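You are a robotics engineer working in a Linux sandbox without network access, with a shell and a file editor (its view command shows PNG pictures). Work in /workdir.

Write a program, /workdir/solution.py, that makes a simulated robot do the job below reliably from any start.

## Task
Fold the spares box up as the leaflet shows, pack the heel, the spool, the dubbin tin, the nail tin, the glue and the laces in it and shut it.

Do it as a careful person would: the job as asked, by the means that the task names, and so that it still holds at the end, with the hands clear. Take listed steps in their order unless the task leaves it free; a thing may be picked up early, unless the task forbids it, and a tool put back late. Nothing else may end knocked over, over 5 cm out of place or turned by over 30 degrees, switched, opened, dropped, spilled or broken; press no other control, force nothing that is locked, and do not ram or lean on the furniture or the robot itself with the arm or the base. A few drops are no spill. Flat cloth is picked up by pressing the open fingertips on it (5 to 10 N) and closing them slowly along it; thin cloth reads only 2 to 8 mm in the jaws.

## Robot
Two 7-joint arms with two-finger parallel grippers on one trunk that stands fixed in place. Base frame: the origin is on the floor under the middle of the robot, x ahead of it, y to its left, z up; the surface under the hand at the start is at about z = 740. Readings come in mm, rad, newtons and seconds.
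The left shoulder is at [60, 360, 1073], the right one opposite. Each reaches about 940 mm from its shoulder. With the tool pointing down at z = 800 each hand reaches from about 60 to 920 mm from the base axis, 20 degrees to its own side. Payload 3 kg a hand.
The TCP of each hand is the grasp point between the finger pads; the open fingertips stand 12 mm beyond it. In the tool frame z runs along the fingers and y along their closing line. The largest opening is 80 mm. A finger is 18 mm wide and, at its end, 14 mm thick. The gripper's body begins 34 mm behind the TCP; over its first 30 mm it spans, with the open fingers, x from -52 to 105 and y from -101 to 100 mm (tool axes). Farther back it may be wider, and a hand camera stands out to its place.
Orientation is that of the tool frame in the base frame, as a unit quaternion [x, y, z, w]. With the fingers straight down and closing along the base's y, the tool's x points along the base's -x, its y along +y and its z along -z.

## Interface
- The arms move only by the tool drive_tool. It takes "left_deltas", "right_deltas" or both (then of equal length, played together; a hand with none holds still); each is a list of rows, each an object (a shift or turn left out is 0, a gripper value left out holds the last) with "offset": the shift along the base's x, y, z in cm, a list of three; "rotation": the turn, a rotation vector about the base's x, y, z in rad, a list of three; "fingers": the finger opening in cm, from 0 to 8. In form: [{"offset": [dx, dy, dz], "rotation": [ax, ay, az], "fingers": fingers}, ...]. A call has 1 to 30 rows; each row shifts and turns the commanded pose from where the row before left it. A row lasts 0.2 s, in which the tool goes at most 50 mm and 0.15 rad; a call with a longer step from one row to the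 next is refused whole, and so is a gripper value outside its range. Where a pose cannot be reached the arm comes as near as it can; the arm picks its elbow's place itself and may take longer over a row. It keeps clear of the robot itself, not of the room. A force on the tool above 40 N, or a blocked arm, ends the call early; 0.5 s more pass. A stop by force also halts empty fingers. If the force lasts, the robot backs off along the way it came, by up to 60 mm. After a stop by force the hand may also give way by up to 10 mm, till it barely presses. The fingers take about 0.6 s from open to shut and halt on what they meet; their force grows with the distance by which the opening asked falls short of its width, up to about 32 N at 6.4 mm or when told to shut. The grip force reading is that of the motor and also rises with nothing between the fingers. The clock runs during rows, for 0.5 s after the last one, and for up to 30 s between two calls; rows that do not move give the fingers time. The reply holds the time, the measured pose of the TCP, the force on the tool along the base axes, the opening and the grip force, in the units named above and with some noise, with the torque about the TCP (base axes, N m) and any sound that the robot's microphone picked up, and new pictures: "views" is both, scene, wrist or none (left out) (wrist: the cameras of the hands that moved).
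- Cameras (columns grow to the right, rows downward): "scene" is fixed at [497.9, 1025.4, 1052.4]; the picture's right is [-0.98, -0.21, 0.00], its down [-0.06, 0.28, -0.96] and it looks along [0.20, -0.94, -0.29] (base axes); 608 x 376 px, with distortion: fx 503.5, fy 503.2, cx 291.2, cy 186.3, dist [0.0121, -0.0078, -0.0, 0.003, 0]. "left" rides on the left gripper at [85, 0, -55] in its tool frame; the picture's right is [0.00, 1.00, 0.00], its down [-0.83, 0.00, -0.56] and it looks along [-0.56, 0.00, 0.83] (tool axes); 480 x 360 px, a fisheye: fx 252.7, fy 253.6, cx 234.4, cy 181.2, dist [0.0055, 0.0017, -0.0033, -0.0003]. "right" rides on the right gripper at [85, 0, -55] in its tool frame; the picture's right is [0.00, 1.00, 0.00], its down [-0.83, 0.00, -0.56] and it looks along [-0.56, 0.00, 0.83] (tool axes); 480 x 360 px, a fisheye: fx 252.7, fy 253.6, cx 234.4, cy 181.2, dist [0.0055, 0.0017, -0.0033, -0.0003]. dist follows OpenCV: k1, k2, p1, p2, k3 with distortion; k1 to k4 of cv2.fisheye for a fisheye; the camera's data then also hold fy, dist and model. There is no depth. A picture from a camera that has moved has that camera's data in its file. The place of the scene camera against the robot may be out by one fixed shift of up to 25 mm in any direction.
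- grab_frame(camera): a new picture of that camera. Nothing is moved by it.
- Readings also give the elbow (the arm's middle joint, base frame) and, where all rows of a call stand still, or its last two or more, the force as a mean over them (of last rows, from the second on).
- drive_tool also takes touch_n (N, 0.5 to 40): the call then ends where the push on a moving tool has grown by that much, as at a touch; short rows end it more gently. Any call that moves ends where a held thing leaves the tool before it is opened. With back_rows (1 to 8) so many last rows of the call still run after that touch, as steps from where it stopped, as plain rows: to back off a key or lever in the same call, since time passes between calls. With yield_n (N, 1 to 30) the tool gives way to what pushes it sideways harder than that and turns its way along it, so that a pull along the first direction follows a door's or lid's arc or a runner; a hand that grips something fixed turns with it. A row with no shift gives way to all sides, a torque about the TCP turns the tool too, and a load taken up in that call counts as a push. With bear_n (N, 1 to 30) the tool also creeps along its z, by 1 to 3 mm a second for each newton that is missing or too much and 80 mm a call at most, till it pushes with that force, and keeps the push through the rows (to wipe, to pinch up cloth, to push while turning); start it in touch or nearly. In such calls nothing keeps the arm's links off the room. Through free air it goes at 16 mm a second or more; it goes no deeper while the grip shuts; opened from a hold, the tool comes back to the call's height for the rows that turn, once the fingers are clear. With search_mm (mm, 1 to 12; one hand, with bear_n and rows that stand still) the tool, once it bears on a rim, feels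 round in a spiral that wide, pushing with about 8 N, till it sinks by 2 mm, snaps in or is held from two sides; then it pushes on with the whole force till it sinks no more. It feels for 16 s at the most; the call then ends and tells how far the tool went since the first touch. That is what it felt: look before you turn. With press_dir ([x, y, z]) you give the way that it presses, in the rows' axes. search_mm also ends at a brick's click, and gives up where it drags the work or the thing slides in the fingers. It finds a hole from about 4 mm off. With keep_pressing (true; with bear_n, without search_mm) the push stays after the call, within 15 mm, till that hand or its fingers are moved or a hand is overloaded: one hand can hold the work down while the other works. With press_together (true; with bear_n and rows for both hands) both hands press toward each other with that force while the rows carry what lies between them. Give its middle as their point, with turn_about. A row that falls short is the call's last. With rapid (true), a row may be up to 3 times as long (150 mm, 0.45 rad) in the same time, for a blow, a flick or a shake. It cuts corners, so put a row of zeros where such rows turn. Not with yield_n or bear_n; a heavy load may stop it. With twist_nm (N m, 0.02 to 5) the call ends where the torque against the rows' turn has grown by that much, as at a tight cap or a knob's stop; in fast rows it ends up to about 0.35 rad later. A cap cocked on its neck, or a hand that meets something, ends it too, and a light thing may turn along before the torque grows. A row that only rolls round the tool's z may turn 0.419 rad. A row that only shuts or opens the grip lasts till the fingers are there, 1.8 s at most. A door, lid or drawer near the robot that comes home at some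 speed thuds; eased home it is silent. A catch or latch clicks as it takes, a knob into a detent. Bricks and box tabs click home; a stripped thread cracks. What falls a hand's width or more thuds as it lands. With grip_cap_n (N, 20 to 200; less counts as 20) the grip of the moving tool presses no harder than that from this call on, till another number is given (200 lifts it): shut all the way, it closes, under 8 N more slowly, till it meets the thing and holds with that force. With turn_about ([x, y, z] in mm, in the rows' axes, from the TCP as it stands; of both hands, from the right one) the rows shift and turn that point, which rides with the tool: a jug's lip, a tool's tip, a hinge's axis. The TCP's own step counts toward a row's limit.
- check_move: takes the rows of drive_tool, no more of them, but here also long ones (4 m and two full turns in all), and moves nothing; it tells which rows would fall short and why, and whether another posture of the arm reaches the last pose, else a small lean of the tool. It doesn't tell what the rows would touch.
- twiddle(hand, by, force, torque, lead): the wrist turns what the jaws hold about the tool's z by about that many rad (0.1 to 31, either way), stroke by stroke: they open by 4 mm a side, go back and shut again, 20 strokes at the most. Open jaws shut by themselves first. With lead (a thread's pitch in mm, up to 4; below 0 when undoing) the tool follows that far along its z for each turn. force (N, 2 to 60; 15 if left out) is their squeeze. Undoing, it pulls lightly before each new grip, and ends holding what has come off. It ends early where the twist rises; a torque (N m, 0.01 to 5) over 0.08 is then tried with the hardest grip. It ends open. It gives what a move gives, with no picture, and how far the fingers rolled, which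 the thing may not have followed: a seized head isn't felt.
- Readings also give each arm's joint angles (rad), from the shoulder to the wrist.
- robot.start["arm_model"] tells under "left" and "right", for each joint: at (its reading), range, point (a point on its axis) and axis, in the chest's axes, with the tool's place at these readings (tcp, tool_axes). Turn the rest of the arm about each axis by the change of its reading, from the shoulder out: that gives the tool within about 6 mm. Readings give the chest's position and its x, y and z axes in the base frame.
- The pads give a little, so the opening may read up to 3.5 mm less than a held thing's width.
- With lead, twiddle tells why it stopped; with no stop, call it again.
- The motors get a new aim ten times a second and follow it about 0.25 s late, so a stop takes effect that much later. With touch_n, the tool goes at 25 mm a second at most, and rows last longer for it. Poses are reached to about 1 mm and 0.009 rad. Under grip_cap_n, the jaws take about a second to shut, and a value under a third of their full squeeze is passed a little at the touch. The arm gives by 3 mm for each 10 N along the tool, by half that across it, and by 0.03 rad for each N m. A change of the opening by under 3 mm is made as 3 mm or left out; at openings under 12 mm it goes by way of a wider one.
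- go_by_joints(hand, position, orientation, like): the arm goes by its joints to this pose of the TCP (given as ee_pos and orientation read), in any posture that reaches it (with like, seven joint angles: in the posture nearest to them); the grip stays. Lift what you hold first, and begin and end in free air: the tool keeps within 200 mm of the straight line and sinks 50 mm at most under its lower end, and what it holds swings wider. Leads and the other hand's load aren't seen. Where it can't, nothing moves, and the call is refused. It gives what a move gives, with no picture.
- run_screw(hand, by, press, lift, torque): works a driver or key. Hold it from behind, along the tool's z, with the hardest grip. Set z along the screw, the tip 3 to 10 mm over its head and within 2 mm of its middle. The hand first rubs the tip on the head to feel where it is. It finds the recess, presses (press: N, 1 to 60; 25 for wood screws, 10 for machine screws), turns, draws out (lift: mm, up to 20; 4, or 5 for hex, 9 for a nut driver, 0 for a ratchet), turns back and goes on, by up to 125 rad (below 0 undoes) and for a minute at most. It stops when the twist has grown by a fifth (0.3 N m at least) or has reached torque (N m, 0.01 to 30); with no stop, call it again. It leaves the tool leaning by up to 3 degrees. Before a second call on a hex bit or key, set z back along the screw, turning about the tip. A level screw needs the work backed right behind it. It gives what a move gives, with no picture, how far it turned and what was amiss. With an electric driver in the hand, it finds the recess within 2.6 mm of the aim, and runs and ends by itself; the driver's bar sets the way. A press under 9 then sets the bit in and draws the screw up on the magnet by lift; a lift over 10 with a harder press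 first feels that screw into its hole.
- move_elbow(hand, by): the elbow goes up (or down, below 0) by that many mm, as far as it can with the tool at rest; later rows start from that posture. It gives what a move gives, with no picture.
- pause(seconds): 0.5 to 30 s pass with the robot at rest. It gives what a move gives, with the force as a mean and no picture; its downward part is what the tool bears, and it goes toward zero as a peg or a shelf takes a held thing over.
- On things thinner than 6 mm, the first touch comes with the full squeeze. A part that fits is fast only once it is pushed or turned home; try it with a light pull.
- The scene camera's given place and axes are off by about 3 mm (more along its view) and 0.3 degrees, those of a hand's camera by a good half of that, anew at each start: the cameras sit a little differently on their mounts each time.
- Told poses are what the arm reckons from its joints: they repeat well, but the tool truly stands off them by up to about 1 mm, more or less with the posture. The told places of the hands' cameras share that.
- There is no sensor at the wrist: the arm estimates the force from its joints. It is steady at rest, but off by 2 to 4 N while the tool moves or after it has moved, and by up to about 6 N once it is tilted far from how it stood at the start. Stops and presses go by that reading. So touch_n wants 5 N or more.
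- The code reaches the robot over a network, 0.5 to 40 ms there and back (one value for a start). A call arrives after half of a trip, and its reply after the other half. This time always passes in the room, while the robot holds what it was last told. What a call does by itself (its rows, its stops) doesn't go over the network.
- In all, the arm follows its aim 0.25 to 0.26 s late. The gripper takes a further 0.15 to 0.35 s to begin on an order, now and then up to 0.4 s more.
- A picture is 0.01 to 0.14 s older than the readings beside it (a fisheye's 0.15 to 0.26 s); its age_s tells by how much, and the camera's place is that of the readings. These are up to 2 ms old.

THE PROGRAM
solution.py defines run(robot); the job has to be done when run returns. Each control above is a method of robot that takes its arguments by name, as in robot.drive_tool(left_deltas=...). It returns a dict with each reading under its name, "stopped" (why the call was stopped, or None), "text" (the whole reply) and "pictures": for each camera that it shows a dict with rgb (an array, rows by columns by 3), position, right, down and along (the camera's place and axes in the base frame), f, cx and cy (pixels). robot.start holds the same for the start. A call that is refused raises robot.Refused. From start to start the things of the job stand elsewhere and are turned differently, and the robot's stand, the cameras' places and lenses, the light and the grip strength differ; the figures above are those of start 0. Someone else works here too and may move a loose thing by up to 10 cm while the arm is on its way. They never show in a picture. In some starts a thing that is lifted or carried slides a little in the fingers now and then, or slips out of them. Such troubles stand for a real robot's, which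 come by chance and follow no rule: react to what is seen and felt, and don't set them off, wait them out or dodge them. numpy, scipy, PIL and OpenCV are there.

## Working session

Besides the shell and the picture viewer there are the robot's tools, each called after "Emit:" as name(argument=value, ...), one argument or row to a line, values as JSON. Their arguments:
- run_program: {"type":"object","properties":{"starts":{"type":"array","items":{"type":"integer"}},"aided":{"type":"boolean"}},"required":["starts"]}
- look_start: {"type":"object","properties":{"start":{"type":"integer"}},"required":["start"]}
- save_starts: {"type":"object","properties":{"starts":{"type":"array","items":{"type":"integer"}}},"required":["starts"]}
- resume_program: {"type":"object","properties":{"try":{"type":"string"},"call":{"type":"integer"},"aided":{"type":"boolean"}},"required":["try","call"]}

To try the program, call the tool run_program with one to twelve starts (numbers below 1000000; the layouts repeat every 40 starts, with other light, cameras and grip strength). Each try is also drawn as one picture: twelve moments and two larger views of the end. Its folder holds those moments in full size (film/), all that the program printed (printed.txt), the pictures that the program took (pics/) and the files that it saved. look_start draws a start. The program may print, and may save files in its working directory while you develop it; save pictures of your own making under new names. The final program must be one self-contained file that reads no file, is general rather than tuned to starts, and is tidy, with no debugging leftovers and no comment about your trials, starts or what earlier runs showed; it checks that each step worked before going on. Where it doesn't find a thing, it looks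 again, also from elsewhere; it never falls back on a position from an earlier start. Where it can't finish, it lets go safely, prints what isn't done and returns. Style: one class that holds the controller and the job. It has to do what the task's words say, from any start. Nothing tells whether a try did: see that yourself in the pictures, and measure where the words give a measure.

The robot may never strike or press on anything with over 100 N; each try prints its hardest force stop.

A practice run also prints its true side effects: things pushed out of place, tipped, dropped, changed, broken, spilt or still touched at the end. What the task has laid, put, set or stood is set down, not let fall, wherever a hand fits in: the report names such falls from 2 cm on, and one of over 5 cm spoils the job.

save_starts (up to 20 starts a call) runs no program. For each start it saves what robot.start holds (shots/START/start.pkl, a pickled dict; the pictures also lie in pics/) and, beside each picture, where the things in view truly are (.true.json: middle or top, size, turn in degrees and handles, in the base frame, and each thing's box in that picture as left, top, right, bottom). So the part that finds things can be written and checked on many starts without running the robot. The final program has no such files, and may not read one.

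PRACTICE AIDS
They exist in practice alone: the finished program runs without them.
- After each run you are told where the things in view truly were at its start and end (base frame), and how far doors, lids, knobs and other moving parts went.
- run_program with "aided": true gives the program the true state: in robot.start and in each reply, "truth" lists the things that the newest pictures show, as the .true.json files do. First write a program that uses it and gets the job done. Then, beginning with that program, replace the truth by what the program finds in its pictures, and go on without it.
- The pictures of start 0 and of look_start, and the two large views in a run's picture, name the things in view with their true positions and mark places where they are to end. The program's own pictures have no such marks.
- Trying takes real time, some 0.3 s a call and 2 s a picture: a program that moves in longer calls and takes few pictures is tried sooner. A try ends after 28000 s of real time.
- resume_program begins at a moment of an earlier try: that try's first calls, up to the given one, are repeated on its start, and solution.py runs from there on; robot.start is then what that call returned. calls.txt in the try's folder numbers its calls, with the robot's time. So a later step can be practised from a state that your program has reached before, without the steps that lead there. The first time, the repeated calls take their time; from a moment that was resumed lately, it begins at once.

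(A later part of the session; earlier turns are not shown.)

```bash
cd /workdir && ls && wc -l head.py motion.py vision.py job.py && ls runs | tail -20
```

```text
__pycache__
arm.py
build.sh
core.py
dbg.py
e1.py
e10.py
e11.py
e12.py
e13.py
e2.py
e8.py
e9.py
ed.py
head.py
job.py
jt.py
kin.py
last.sh
lay.py
lg.sh
lib.py
mk.sh
mock.py
motion.py
off.py
old
old60
old61
old63
pics
probe.py
runs
sheet.py
shots
sm.sh
sm2.sh
sol063.py
solution.py
start0
sv.py
t1.py
t10.py
t11.py
t12.py
t13.py
t14.py
t15.py
t16.py
t2.py
t3.py
t4.py
t5.py
t6.py
t7.py
t8.py
t9.py
tables.pkl
topview.py
v
v.png
v1.py
vision.py
x1.py
x2.py
  298 head.py
  188 motion.py
  289 vision.py
  524 job.py
 1299 total
068_start47
068_start49
068_start52
068_start53
068_start55
068_start56
068_start57
068_start58
069_start145
069_start48
069_start60
069_start61
069_start62
069_start64
069_start69
069_start70
069_start71
069_start72
069_start74
069_start76
```

```bash
cd /workdir && cat job.py
```

```text
    # Handling the spares

    def obstacles(self, name):
        """What the hand must keep off when it handles a spare: for each kind, its map of gaps, its height and its slope."""
        spares = [footprint(other, *where) for other, where in self.places.items() if other != name]
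        kinds = [(gaps_to(spares), 28, 0), (gaps_to([self.leaflet]) - 6, np.inf, 0.5)]
        if self.shape['inner wall'] > 70:
            outer, inner, lid = (gaps_to([self.outline(*corners)]) for corners in
                                 (((113, 88), (113, -88)), ((109, 81), (109, -77)), ((112, 270), (112, 120))))
            kinds += [(np.maximum(outer, -inner), 52, 0), (lid, np.inf, 0)]
        return kinds

    def outline(self, *half):
        """A figure that is symmetric in u, in the base frame."""
        return self.origin + rim(both_halves(list(half)))[0] @ self.axes.T

    def grasps(self, name):
        """The grasps of a spare, the best first: merit, heading, whether it suits the box, base-frame pose and width."""
        place, yaw = self.places[name]
        outline, obstacles = np.array(SPARES[name][0], float), self.obstacles(name)
        distance = np.linalg.norm(UNDER_SHOULDER - place)
        beyond = distance - np.clip(distance, 275, REACH)
        inward = (UNDER_SHOULDER - place) / distance * np.copysign(1, beyond)
        options = []
        for twist in range(0, 360, 15 if is_round(name) else 90):
            heading = (yaw + twist + 60) % 360 - 60
            width = np.ptp(outline @ vec(-sin(twist), cos(twist)))
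            along = turn(Z, heading)[:, 0]
            lean = np.degrees(np.arcsin(min(abs(beyond) / (WRIST * abs(along @ inward) + 1e-6), 1)))
            if heading < 200 and lean < 50:
                pose = place + grip_height(name) * Z, posture(heading, min(lean, 40), along * np.sign(along @ inward))
                room, suits = hand_room(obstacles, pose[0][None], pose[1], width)[0], lean < 1 and width < 52
                options.append((2 * min(room, 3) + min(room, 10) / 2 + 4 * suits - 0.1 * lean - 0.01 * abs(heading - 90), heading, suits, pose, width))
        return sorted(options, key=lambda option: -option[0])

    def pick(self, name):
        """Grasps a spare and lifts it just clear of the others. Gives the grasp's heading and whether it suits the box."""
        self.sight(name)
        if not self.grasps(name):
            raise RuntimeError(f'the {name} is out of reach')
        _, heading, suits, pose, width = self.grasps(name)[0]
        pose = self.to_box(pose)
        self.travel({RIGHT: shifted(pose, 54 * Z)}, height=110, jaws=min(width + 16, 80))
        self.move(RIGHT, pose, pace=5, touch_n=8)
        if self.pose(RIGHT)[0][2] > pose[0][2] + 4.5:
            raise RuntimeError(f'a finger landed on something beside the {name}')
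        self.stay(RIGHT, 4, jaws=0, grip_cap_n=22)
        if self.opening(RIGHT) < 12:
            raise RuntimeError(f'the {name} was not between the fingers')
        self.holding = name, self.pose(RIGHT)
        self.shift(RIGHT, 30 * Z, pace=15)
        return heading, suits

    def carry(self, *poses):
        self.move(RIGHT, *poses, pace=30)
        if self.opening(RIGHT) < 12:
            raise RuntimeError(f'the {self.holding[0]} slipped out')

    def set_down(self, pose, yaw):
        """Lowers the held spare till it stands, lets go and lifts the hand."""
        name = self.holding[0]
        if not self.move(RIGHT, shifted(pose, 8 * Z), pace=5, touch_n=7):
            self.move(RIGHT, shifted(pose, -2 * Z), pace=3, touch_n=6)
        if self.pose(RIGHT)[0][2] > pose[0][2] + 11:
            raise RuntimeError(f'the {name} landed on something')
        self.places[name] = self.to_base(pose)[0] * (1, 1, 0) + TABLE * Z, yaw
        self.holding = None
        self.stay(RIGHT, 2, jaws=min(self.opening(RIGHT) + 9, 80))
        self.shift(RIGHT, 100 * Z)

    def work_area(self, *goals):
        """The distance of each cell of the map from where the blank and the fingers pass on the way to goals and at the last."""
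        swept = both_halves([(168, 350), (168, -175), (115, -175), (115, -203)])
        worked = both_halves([(220, 350), (220, -110), (170, -185), (115, -185), (115, -210), (35, -210), (35, -297)])
        stops = [(self.shape['x'], self.shape['y'], self.shape['yaw'])] + [(*goal, 0) for goal in goals]
        stations = [(swept, station) for leg in zip(stops, stops[1:]) for station in np.linspace(*leg, 17)] + [(worked, stops[-1])]
        return gaps_to([np.array(outline) @ turn(Z, yaw)[:2, :2].T + (x, y) for outline, (x, y, yaw) in stations])

    def parking_place(self, name, heading, axes, keep_off):
        """A free patch toward the table's end for the held spare, with finger room for it and its neighbours: its place and turn."""
        obstacles, needed = self.obstacles(name), []
        for other in set(self.places) - {name}:
            for _, _, _, (place, other_axes), width in self.grasps(other)[:1]:
                needed += [place + tip @ other_axes.T for tip in fingertips(width)]
        ground = np.minimum.reduce([obstacles[0][0], gaps_to(needed) + 3, distance_from(self.clutter), keep_off - 9])
        spots = MAP[::2, ::2][((ground > 15) & (MAP[..., 1] < -100) & (np.linalg.norm(MAP - UNDER_SHOULDER, axis=2) < REACH - 5))[::2, ::2]]
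        grips, narrow = spots + grip_height(name) * Z, np.ptp(SPARES[name][0], axis=0).min()
        options = []
        for spin in np.arange(0, 181, 30) - heading if len(spots) else ():
            yaw, tool = (heading if is_round(name) else self.places[name][1]) + spin, turn(Z, spin) @ axes
            room = np.minimum.reduce([sample(ground, cell_of(spots[:, None] + footprint(name, 0, yaw))).min(axis=1),
                                      hand_room(obstacles, grips, tool, self.opening(RIGHT) - 4), hand_room(obstacles, grips, posture(yaw), narrow),
                                      hand_range(grips, tool)])
            cost = (0.5 * spots[:, 1] + 0.15 * np.linalg.norm(spots - self.places[name][0], axis=1) + 0.05 * abs(spin + heading - 90)
                    + 2 * np.maximum(10 - room, 0) + 100 * np.maximum(4 - room, 0))
            options += [(cost.min(), room[cost.argmin()], spots[cost.argmin()], spin)]
        _, room, spot, spin = min(options, key=lambda option: option[0], default=(0, -np.inf, 0, 0))
        if room < 0:
            raise RuntimeError(f'there is no room to put the {name} aside')
        return spot, spin

    def park(self, name, heading, keep_off):
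        """Takes the held spare out in front of the box and sets it down out of the way."""
        (u, v, z), axes = self.pose(RIGHT)
        spot, spin = self.parking_place(name, heading, self.axes @ axes, keep_off)
        there = self.to_box((spot, axes))[0] + z * Z, turn(Z, spin) @ axes
        over = z + 36 * self.in_tray(u, v)
        self.carry((vec(u, v, over), axes), (vec(u, min(v, -138), over), axes), (vec(u, min(v, -138), z), axes), there)
        self.set_down(shifted(there, -30 * Z), self.places[name][1] + spin)

    def in_tray(self, u, v):
        return self.shape['inner wall'] > 70 and abs(u) < 113 and abs(v) < 88

    def persist(self, action, tries=6):
        """Runs an action again, after drawing the hands back and looking at the box, as long as it is cut short."""
        for remaining in reversed(range(tries)):
            try:
                return action()
            except RuntimeError:
                if not remaining:
                    raise
                self.withdraw()
                self.locate({})

    def clear_work_area(self, goals):
        """Moves the spares that lie on the blank or in its way aside."""
        keep_off = self.work_area(*goals)

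        def in_the_way(name):
            return sample(keep_off, cell_of(footprint(name, *self.places[name]))[None]).min() < 7

        def move_aside(name):
            self.park(name, self.pick(name)[0], keep_off)
            self.sight(name)
            if in_the_way(name):
                raise RuntimeError(f'the {name} is still in the way')

        for name in SPARES:
            if name not in self.places:
                self.sight(name)
        for name in sorted(filter(in_the_way, SPARES), key=lambda each: self.places[each][0][1]):
            self.persist(lambda: move_aside(name))

    def pack(self, name):
        """Carries a spare low over the table, over the wall and down to its place in the box."""
        slot = SPARES[name][2]
        heading, suits = self.pick(name)
        if not suits:
            self.park(name, heading, gaps_to([self.outline((400, 350), (400, -110))]))
            heading, suits = self.pick(name)
        if not suits:
            raise RuntimeError(f"the {name} can't be held so that it fits its place")
        (u, v, low), axes = self.pose(RIGHT)
        goal = vec(*slot, grip_height(name) + CARD), posture(90)
        high, inside, entry = low + 36, goal[0][2] + 25, min(slot[1], -23)
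        if self.in_tray(u, v):
            way = [(u, v, high), (*slot, high)]
        else:
            way = [(u, min(v, -138), low), (slot[0], -138, low), (slot[0], -138, high), (slot[0], entry, high), (slot[0], entry, inside)]
        self.carry((vec(*way[0]), axes), *((vec(*point), goal[1]) for point in way[1:] + [(*slot, inside)]))
        self.set_down(goal, self.places[name][1] + 90 - heading)
        self.sight(name)
        place = self.to_box((self.places[name][0], np.eye(3)))[0]
        if np.linalg.norm(place[:2] - slot) > 12:
            raise RuntimeError(f'the {name} is not in its place')

    # Folding

    def step(self, what, action, done, *outcomes):
        """Does a step and looks at the box, again and again, till done says that the step has worked."""
        for _ in range(5):
            try:
                action()
            except RuntimeError as trouble:
                print(f'While trying to {what}: {trouble}')
                self.withdraw()
            self.locate(*outcomes)
            if done(self.shape):
                return
        raise RuntimeError(f"couldn't {what}")

    def hold_down(self, hand, spot):
        """Pins the bottom to the table with shut fingertips, the hand leaning to its own side."""
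        self.travel({hand: at(vec(*spot, 12), posture(-90 * SIDE[hand], 20, V * SIDE[hand]))}, jaws=0)
        self.shift(hand, -25 * Z, pace=2, touch_n=5)
        self.press(hand, 18)

    def slide(self, grips, goal):
        """Takes the box to goal and squares it up, the hands holding it in the poses given."""
        if np.linalg.norm(self.origin[:2] - goal) > 5 or abs(self.shape['yaw']) > 2:
            stations = [(self.origin + (vec(*goal, TABLE) - self.origin) * share, turn(Z, self.shape['yaw'] * (1 - share)))
                        for share in np.linspace(0, 1, 9)[1:]]
            self.drive({hand: [self.to_box((origin + axes @ place, axes @ tool)) for origin, axes in stations]
                        for hand, (place, tool) in grips.items()}, pace=8, swing=0.03, rest=1)
            self.origin, self.axes = stations[-1]
            self.shape.update(x=goal[0], y=goal[1], yaw=0.0)

    def clamp_ears(self, name):
        """Squeezes one side's ears between a pad of each hand. Gives the hands' poses as a function of the ears' angles."""
        su = 1 if name == 'far' else -1
        begin = {LEFT: self.shape[f'{name} back ear'], RIGHT: self.shape[f'{name} front ear']}
        lift = dict.fromkeys(SIDE, 0)

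        def on_ear(hand, angle, squeeze):
            out = V * SIDE[hand]
            point = arc(vec(su * 144, 0, 1.5) + out * 83.3, out, max(angle, begin[hand] * (begin[hand] > 5)), EAR - squeeze)
            return pad(point + lift[hand] * Z, out, 50)

        def ways(angles, squeeze):
            return {hand: [on_ear(hand, angle, squeeze) for angle in angles] for hand in SIDE}

        self.travel({hand: shifted(on_ear(hand, 0, -4.5), 6 * Z) for hand in SIDE}, jaws=50)
        for hand in SIDE:
            beside = on_ear(hand, 0, -4.5)
            on_table = self.move(hand, shifted(beside, -4 * Z), pace=2, touch_n=5)
            lift[hand] = max((self.pose(hand)[0] - beside[0])[2], -0.6) + 0.1 if on_table else -2.0
        self.drive(ways([0], -4.5), pace=8, rest=2)
        idle, squeeze = self.force(LEFT) - self.force(RIGHT), 3.0
        while squeeze < 14:
            self.drive(ways([0], squeeze), pace=2.5, rest=2)
            missing = 18 - (self.force(LEFT) - self.force(RIGHT) - idle) @ V / 2
            if missing < 1.5:
                return lambda angles: ways(angles, squeeze)
            squeeze += min(missing / 2.5, 3)
        raise RuntimeError('the pads found no edge to bite on')

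    def unclamp(self):
        self.drive({hand: [shifted(self.pose(hand), V * side * 28)] for hand, side in SIDE.items()}, pace=8)

    def slide_blank(self, goal):
        """Takes the flat blank to goal, clamped by a pair of ears that both arms reach with ease."""
        def strain(su):
            pads = [(hand, vec(144 * su, 168 * side, 0)) for hand, side in SIDE.items()]
            return max(abs(np.linalg.norm((place - SHOULDER[hand])[:2]) - 550)
                       for hand, point in pads for place in (self.origin + self.axes @ point, vec(*goal, 0) + point))

        lifted = max(self.shape['near front ear'], self.shape['near back ear']) > 5
        ways = self.clamp_ears('far' if lifted or strain(1) < strain(-1) else 'near')([4])
        self.drive(ways, pace=2.5)
        self.slide({hand: way[0] for hand, way in ways.items()}, goal)
        self.unclamp()

    def peel_ears(self, name, goal):
        """With the blank at goal, clamps one side's ears and lifts their ends by friction."""
        def placed(shape):
            return np.hypot(shape['x'] - goal[0], shape['y'] - goal[1]) < 10 and abs(shape['yaw']) < 4

        if not placed(self.shape):
            self.step('slide the blank', lambda: self.slide_blank(goal), placed, {})
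        ways = self.clamp_ears(name)
        self.drive(ways([4]), pace=2.5)
        self.drive(ways(np.linspace(5, 38, 26)), rest=3)
        self.unclamp()

    def fold_ears(self, hand):
        """Wedges the fingers under the ears on the hand's side and folds them far over, so that they spring back upright."""
        sv, holder = SIDE[hand], LEFT if hand == RIGHT else RIGHT
        out = V * sv
        self.hold_down(holder, (0, -42 * sv))
        for su, name in ((-1, 'near'), (1, 'far')):
            if self.shape[f"{name} {'back' if sv > 0 else 'front'} ear"] > 75:
                continue

            def ways(angles):
                return [wedge(vec(su * 133, 83.3 * sv, 1.5), out, EAR - np.interp(angle, (14, 45), (1, 0)), -90 * sv, angle, 12,
                              np.interp(angle, (12, 30, 70), (4, 9, 18))) for angle in angles]

            self.travel({hand: shifted(ways([12])[0], out * 8)}, height=110, jaws=0)
            self.move(hand, *ways((12, 20, 30, 40, 50, 60, 70, 78)), pace=6)
< truncated lines 270-273 >
...(0, 240 * sv, 150), posture(-45 * sv))})

    def raise_side(self, su):
        """Starts a side by pushing on its ear's edge, then wedges it upright."""
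        hand, out = LEFT if su > 0 else RIGHT, U * su
        self.hold_down(*((RIGHT, (-20, 0)) if su > 0 else (LEFT, (25, 35))))

        def on_ear(angle, gap=0):
            edge = arc(vec(su * 111.5, su * 81, 1.5), out, angle, 50.5 + gap, -np.interp(angle, (0, 60), (25, 35)))
            return at(edge + out * FINGER, posture(0, 12, V * su))

        def under(angle):
            return wedge(vec(su * 111.5, su * 45, 1.5), out, 52.7, 0, angle, np.interp(angle, (40, 90), (18, 10)), np.interp(angle, (18, 60), (8, 12)))

        self.travel({hand: on_ear(0, 10)}, height=120, jaws=0)
        self.move(hand, *map(on_ear, np.linspace(0, 60, 11)), pace=6, rest=2)
        self.move(hand, on_ear(40, 10), on_ear(20, 25), pace=12)
        self.move(hand, shifted(under(18), out * 12 + 25 * Z), shifted(under(18), out * 8))
        self.move(hand, *map(under, (18, 25, 30, 40, 50, 60, 70, 78, 85, 92, 96)), pace=6, rest=10)
        self.shift(hand, out * 50, pace=12)
        self.travel({hand: at(vec(su * 100, su * 240, 150), posture(-45 * su))})

    def raise_front(self):
        """Tilts the blank by an ear to get the fingers under the front's end, and pushes the front wall upright."""
        crease, grip = vec(0, -86.5, 1.5), arc(vec(111.5, 81, 1.5), U, self.shape['far side'], 32, -38)

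        def tilted(angle):
            corner, axes = vec(-108, -197, 0), turn(vec(-0.1, 1, 0), -angle)
            return corner + axes @ (grip - corner), axes @ posture(0)

        self.pinch(LEFT, tilted(0))
        self.slide(self.pinches, self.work_place())
        self.move(LEFT, *map(tilted, (7, 14, 21)), pace=8)
        self.travel({RIGHT: flank(vec(0, -208, 34), -V, -90, 50)}, jaws=0)
        self.shift(RIGHT, -14 * Z, pace=4, touch_n=6)
        self.shift(RIGHT, 26 * V, pace=8)
        self.move(LEFT, *map(tilted, (14, 7, 2)), pace=6)
        self.let_go(LEFT)
        self.hold_down(LEFT, (25, 35))
        self.move(RIGHT, *(wedge(crease, -V, 109, -90, *point) for point in ((16, 50, 14), (22, 45, 17), (30, 38, 22))), pace=5)
        self.move(RIGHT, *(flank(arc(crease, -V, angle, radius), -V, -90, lean) for angle, radius, lean in
                           ((35, 80, 35), (50, 75, 35), (70, 73, 28), (85, 73, 20), (96, 73, 15))), pace=8, rest=16)
        self.shift(RIGHT, -75 * V + 10 * Z, pace=12)
        self.shift(RIGHT, -30 * V + 60 * Z)

    def close_sides(self):
        """Drags both sides upright by an ear each, and leaves the left hand's body bearing on the back ears."""
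        def on_back_ear(angle, up):
            return at(arc(vec(110.5, 86, 1.5), U, angle, 50.5, -38.5) + up * Z, turn(U, -8) @ posture(-90, np.clip(92 - angle, 0, 22), U), vec(-3, 72, -34))

        def on_front_ear(angle, up):
            return at(arc(vec(-110.5, -84, 1.5), -U, angle, 50.5, -38.5) + up * Z, posture(90, 20, -U), vec(0, 3, 12))

        self.travel({LEFT: on_back_ear(45, 5)}, height=120, jaws=0)
        self.travel({RIGHT: on_front_ear(45, 5)}, height=120, jaws=0)
        for angles in ((45, 50, 55, 60), (65, 70, 75), (80, 86, 92)):
            self.drive({LEFT: [on_back_ear(angle, np.interp(angle, (45, 50, 80, 92), (2, -2, -3.5, -2.5))) for angle in angles],
                        RIGHT: [on_front_ear(angle, np.interp(angle, (45, 50, 70, 92), (2, -1.5, -2, 1))) for angle in angles]},
                       pace=4, swing=0.04, rest=2)
        self.press(LEFT, 20)
        self.shift(RIGHT, -10 * U + 25 * Z, pace=10)
        self.move(RIGHT, (vec(-83, -120, 105), self.pose(RIGHT)[1]), (vec(-60, -205, 125), posture(60)))

    def roll_front(self):
        """Rolls the inner wall over the front ears, with one finger on it and the other behind the front wall."""
        def inner_finger(v, z, opening, lean):
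            return *at(vec(0, v, z), posture(0, lean, -V), TIP + V * opening / 2), opening

        if self.shape['inner wall'] < 25:
            way = [(-190, 66, 50, 12), (-135, 72, 50, 12), (-105, 84, 50, 12), (-80, 88, 52, 12), (-54, 80, 56, 12), (-37, 62, 56, 10)]
        else:
            way = [(-135, 71, 56, 33), (-70, 71, 56, 33), (-43, 65, 56, 27)]
        self.travel({RIGHT: inner_finger(*way[0])[:2]}, height=125, jaws=way[0][2], grip_cap_n=200)
        self.move(RIGHT, *(inner_finger(*point) for point in way[1:] + [(-36, 47, 54, 5)]), pace=6)
        self.shape.update(SPRUNG)
        closing = np.vstack([np.linspace((-38.5, 42.5, 51, 3), (-44, 34, 45, 0), 3), np.linspace((-47, 32, 42, -1), (-59, 27, 28.5, -3), 5)])
        self.move(RIGHT, *(inner_finger(*point) for point in closing), pace=3, rest=2)

    def squeeze_front(self):
        """Squeezes the inner wall to the front wall, rocking the jaws till its tabs are over their slots."""
        def outer_finger(opening, lean):
            height = max(self.to_box(self.measured(RIGHT))[0][2] - 18, 22)
            return *at(vec(0, -88.5, height), posture(0, lean, -V), TIP - V * opening / 2), opening

        for opening, lean in ((25, -3), (22, -2), (19, 0), (16, 2), (12, 4)):
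            self.move(RIGHT, outer_finger(opening, lean), pace=1.5, swing=0.02, rest=1)
        self.stay(RIGHT, 2, jaws=0)
        for _ in range(4):
            closed = self.opening(RIGHT) < 10.5
            for lean in (8, -6, 0):
                self.move(RIGHT, outer_finger(self.opening(RIGHT) - 1, lean)[:2], pace=1.5, swing=0.03, rest=2)
            if closed or self.clicks:
                break
        self.shift(RIGHT, -10 * Z, pace=1.5, touch_n=20)
        self.stay(RIGHT, 3, jaws=22)

    def lock_front(self):
        """Closes the sides, rolls the front over their ears and works its tabs home, with jaws and palm, till both click."""
        self.close_sides()
        self.clicks = 0
        for _ in range(3):
            with suppress(RuntimeError):
                self.roll_front()
                for push in (26, 28, 30, 30):
                    self.squeeze_front()
                    self.move(RIGHT, (vec(0, -83, 28), posture(0)), pace=3)
                    self.shift(RIGHT, -20 * Z, pace=1.5, touch_n=push)
                    if self.clicks >= 2:
                        break
            self.back_off(RIGHT)
            self.move(RIGHT, at(vec(0, -200, 150), posture(0)))
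            if self.clicks >= 2:
                return
            self.press(LEFT, 20)

    def drag_tray(self, yaw, goal):
        """Takes the tray by its front wall and slides it to goal."""
        self.pinch(RIGHT, (vec(0, -83, 40), posture(yaw)))
        self.slide(self.pinches, goal)

    def loosen_lid(self, x):
        """Draws the tray to the middle, tips it to get under the lid, and creases the back wall so that the lid floats."""
        def tipped(angle):
            edge, axes = vec(0, -88, 0), turn(U, angle)
            return edge + axes @ (vec(0, -83, 40) - edge), axes @ posture(0)

        def under(share):
            return wedge(arc(arc(BACK_CREASE, V, 37 * share, WALL), V, 64 * share, LID), V, TUCK, -90, 70 * share, 35, 22)

        self.drag_tray(0, (x, 0))
        self.move(RIGHT, tipped(7), tipped(14), swing=0.03, rest=2)
        self.travel({LEFT: shifted(under(0.15), 35 * V)}, height=120, jaws=0)
        self.move(LEFT, under(0.15), pace=10)
        self.move(RIGHT, tipped(7), tipped(0), swing=0.03, rest=2)
        self.move(LEFT, *map(under, np.linspace(0.23, 1, 10)), pace=10, rest=17)
        self.move(LEFT, *map(under, np.linspace(0.88, 0.3, 6)), pace=15)
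        self.shift(LEFT, 70 * V - 10 * Z, pace=15)
        self.let_go(RIGHT)

    def fold_tuck(self, x, hand, crease, out, yaw, most, spot, holder_axes):
        """Puts the fingers under a wing or the flap of the floating lid, pins the lid and folds that tuck over to most."""
        holder = LEFT if hand == RIGHT else RIGHT

        def ways(angles):
            return [wedge(crease, out, TUCK, yaw, angle, np.interp(angle, (40, 100), (25, 15)), np.interp(angle, (25, 70, 95, 150), (12, 12, 9, 12))) for angle in angles]

        if np.linalg.norm(self.origin[:2] - (x, 0)) > 18:
            self.drag_tray(0, (x, 0))
            self.let_go(RIGHT)
        under = flank(crease + out * (TUCK - 11) + 17 * sin(25) * Z, out, yaw, 25)
        self.travel({hand: shifted(under, out * 22 + 3 * Z)}, height=120, jaws=0)
        self.move(hand, under, pace=8)
        self.travel({holder: at(vec(*spot, 45), holder_axes)}, height=110, jaws=0)
        self.move(holder, at(vec(*spot, 6), holder_axes), pace=5)
        self.press(holder, 21)
        self.move(hand, *ways((30, 35, 40, 50, 60, 70, 78)), pace=5)
        self.move(hand, *ways(np.linspace(78, most, 8)[1:]), pace=9, rest=22)
        self.move(hand, *ways(np.linspace(most, 70, 6)[1:]), pace=14)
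        self.shift(hand, out * 15 + 70 * Z)
        self.release(holder)
        self.shift(holder, 70 * Z)

    def raise_back(self):
        """Slides the tray well onto the table and stands the back wall up, the right hand holding the tray."""
        self.drag_tray(180, (max(self.origin[0], self.table_edge + 135), 0))
        self.travel({LEFT: shifted(under_lid(11, 0, 35, 20), 45 * V)}, height=230, jaws=0)
        self.move(LEFT, *(under_lid(*point) for point in
                          ((11, 0, 35, 20), (20, 5, 35, 20), (30, 10, 35, 20), (40, 13, 35, 20), (50, 15, 35, 22), (60, 17, 32, 22),
                           (70, 18, 28, 22), (80, 19, 25, 22), (90, 20, 22, 22))), pace=10, rest=15)
        self.move(LEFT, under_lid(70, 12, 28, 22), under_lid(50, 5, 35, 22), pace=15)
        self.shift(LEFT, 50 * V, pace=15)
        self.let_go(RIGHT)

    def shut(self):
        """The left hand brings the lid down while the right holds the box, then tucks the springy flap in, which keeps it shut."""
        self.travel({RIGHT: at(vec(0, -78, 76), posture(90, 53, -V))}, jaws=60)
        self.shift(RIGHT, -20 * Z, pace=3, touch_n=5)
        self.press(RIGHT, 18)
        now = self.shape['back wall'] + self.shape['lid']
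        way = [(11, 0, 40, 12), (30, 2, 40, 12), (45, 5, 40, 14), (60, 8, 35, 20), (75, 10, 30, 24), (90, 18, 30, 24)]
        way = way[max(sum(point[0] + point[1] < now for point in way) - 1, 0):] + [(90, 30, 30, 24), (90, 42, 30, 24)]
        self.travel({LEFT: shifted(under_lid(*way[0]), 45 * V)}, height=270, jaws=0)
        self.move(LEFT, *(under_lid(*point) for point in way), pace=12)
        self.move(LEFT, *(on_lid(46, 137, yaw, 30) for yaw in (-90, -60, -30, 0)), on_lid(40, 120, 0, 33, 40), on_lid(38, 110, 0, 33, 80),
                  on_lid(35, 60, 0, 33, 80), astride(32, 8), astride(28, 6), astride(28), pace=8, rest=2)
        self.shift(RIGHT, 9 * Z, rest=1)
        self.release(RIGHT, -45 * V)
        start = on_flap(28, 40)
        self.move(RIGHT, (vec(0, -135, start[0][2]), start[1]), start)
        way = ((28, 55), (28, 70), (28, 85), (27, 106), (22, 106), (17, 106), (15, 107, 25), (13, 107, 20), (11, 107, 16))
        self.drive({LEFT: [astride(point[0]) for point in way], RIGHT: [on_flap(*point) for point in way]}, pace=3, rest=2)
        self.shift(RIGHT, -40 * V + 10 * Z, pace=10)
        self.move(LEFT, *map(astride, (7, 3, -1, -4)), pace=3, rest=10)
        self.shift(LEFT, 8 * V + 5 * Z, pace=3)
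        self.shift(LEFT, 10 * V + 20 * Z, pace=4)
        self.shift(LEFT, 100 * V + 140 * Z)

    # The job

    def work_place(self):
        """Where the box is folded: both arms reach all its panels there, clear of the leaflet."""
        return min(np.clip(self.table_edge + 160, 526, 560), self.leaflet[:, 0].min() - 240), 110.0

    def fold_box(self):
        x, y = self.work_place()
        backed = max(x, self.table_edge + 152)
        goals = (backed, y - 1.5 * max(backed - 606, 0)), (x, y)
        self.clear_work_area(goals)
        self.locate({})
        for name, goal in zip(('near', 'far'), goals):
            ears = [f'{name} front ear', f'{name} back ear']
            self.step(f'lift the {name} ears', lambda: self.peel_ears(name, goal),
                      lambda shape: min(shape[ear] for ear in ears) > 9, dict.fromkeys(ears, 14))
        for hand, end in ((RIGHT, 'front'), (LEFT, 'back')):
            ears = [f'near {end} ear', f'far {end} ear']
            self.step(f'fold the {end} ears', lambda: self.fold_ears(hand),
                      lambda shape: min(shape[ear] for ear in ears) > 75, dict.fromkeys(ears, 90), {ears[0]: 90})
        for su, name in ((1, 'far side'), (-1, 'near side')):
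            self.step(f'raise the {name}', lambda: self.raise_side(su), lambda shape: shape[name] > 44, {name: 53})
        self.step('raise the front wall', self.raise_front, lambda shape: shape['front wall'] > 35, {'front wall': 48, 'wall top': 2})
        self.step('lock the front wall', self.lock_front,
                  lambda shape: min(shape[name] for name in ('front wall', 'near side', 'far side')) > 75, TRAY, SPRUNG)
        self.shape.update(TRAY)
        self.settled.update(TRAY)
        far = min(max(x, self.table_edge + 112), self.leaflet[:, 0].min() - 265)
        near = min(np.clip(far, 505, 560), self.leaflet[:, 0].min() - 195)
        self.step('loosen the lid', lambda: self.loosen_lid(near), lambda shape: shape['back wall'] + shape['lid'] > 8, {'back wall': 15, 'lid': 0})
        for name, rests, tuck in (('near wing', 95, (near, RIGHT, vec(-107, 250, 1.5), -U, 0, 172, (58, 215), posture(0, 20, U))),
                                  ('far wing', 95, (far, LEFT, vec(107, 245, 1.5), U, 0, 172, (-56, 192), posture(-90, 25, -V))),
                                  ('flap', 60, (far, LEFT, vec(0, 303, 1.5), V, -90, 105, (0, 200), posture(90, 25, -V)))):
            self.step(f'fold the {name}', lambda: self.fold_tuck(*tuck), lambda shape: shape[name] > rests - 10, {name: rests, 'lid': 0})
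            self.settled.add(name)
        self.step('raise the back wall', self.raise_back, lambda shape: shape['back wall'] > 28, {'back wall': 43, 'lid': 6})

    def run(self):
        stages = [('find the things', self.survey), ('fold the box', self.fold_box)]
        stages += [(f'pack the {name}', lambda name=name: self.persist(lambda: self.pack(name))) for name in SPARES]
        stages += [('look at the box', lambda: self.locate({})),
                   ('shut the box', lambda: self.step('shut the lid', self.shut, lambda shape: shape['back wall'] > 80 and shape['back wall'] + shape['lid'] > 172,
                                                      {'back wall': 88, 'lid': 93, 'flap': 86}))]
        for index, (_, stage) in enumerate(stages):
            try:
                stage()
            except (RuntimeError, self.robot.Refused) as trouble:
                print(f"Stopped: {trouble}. Not done: {', '.join(what for what, _ in stages[index:])}.")
                self.withdraw()
                return
        print('The box is folded, packed and shut.')


def run(robot):
    BoxPacker(robot).run()
```

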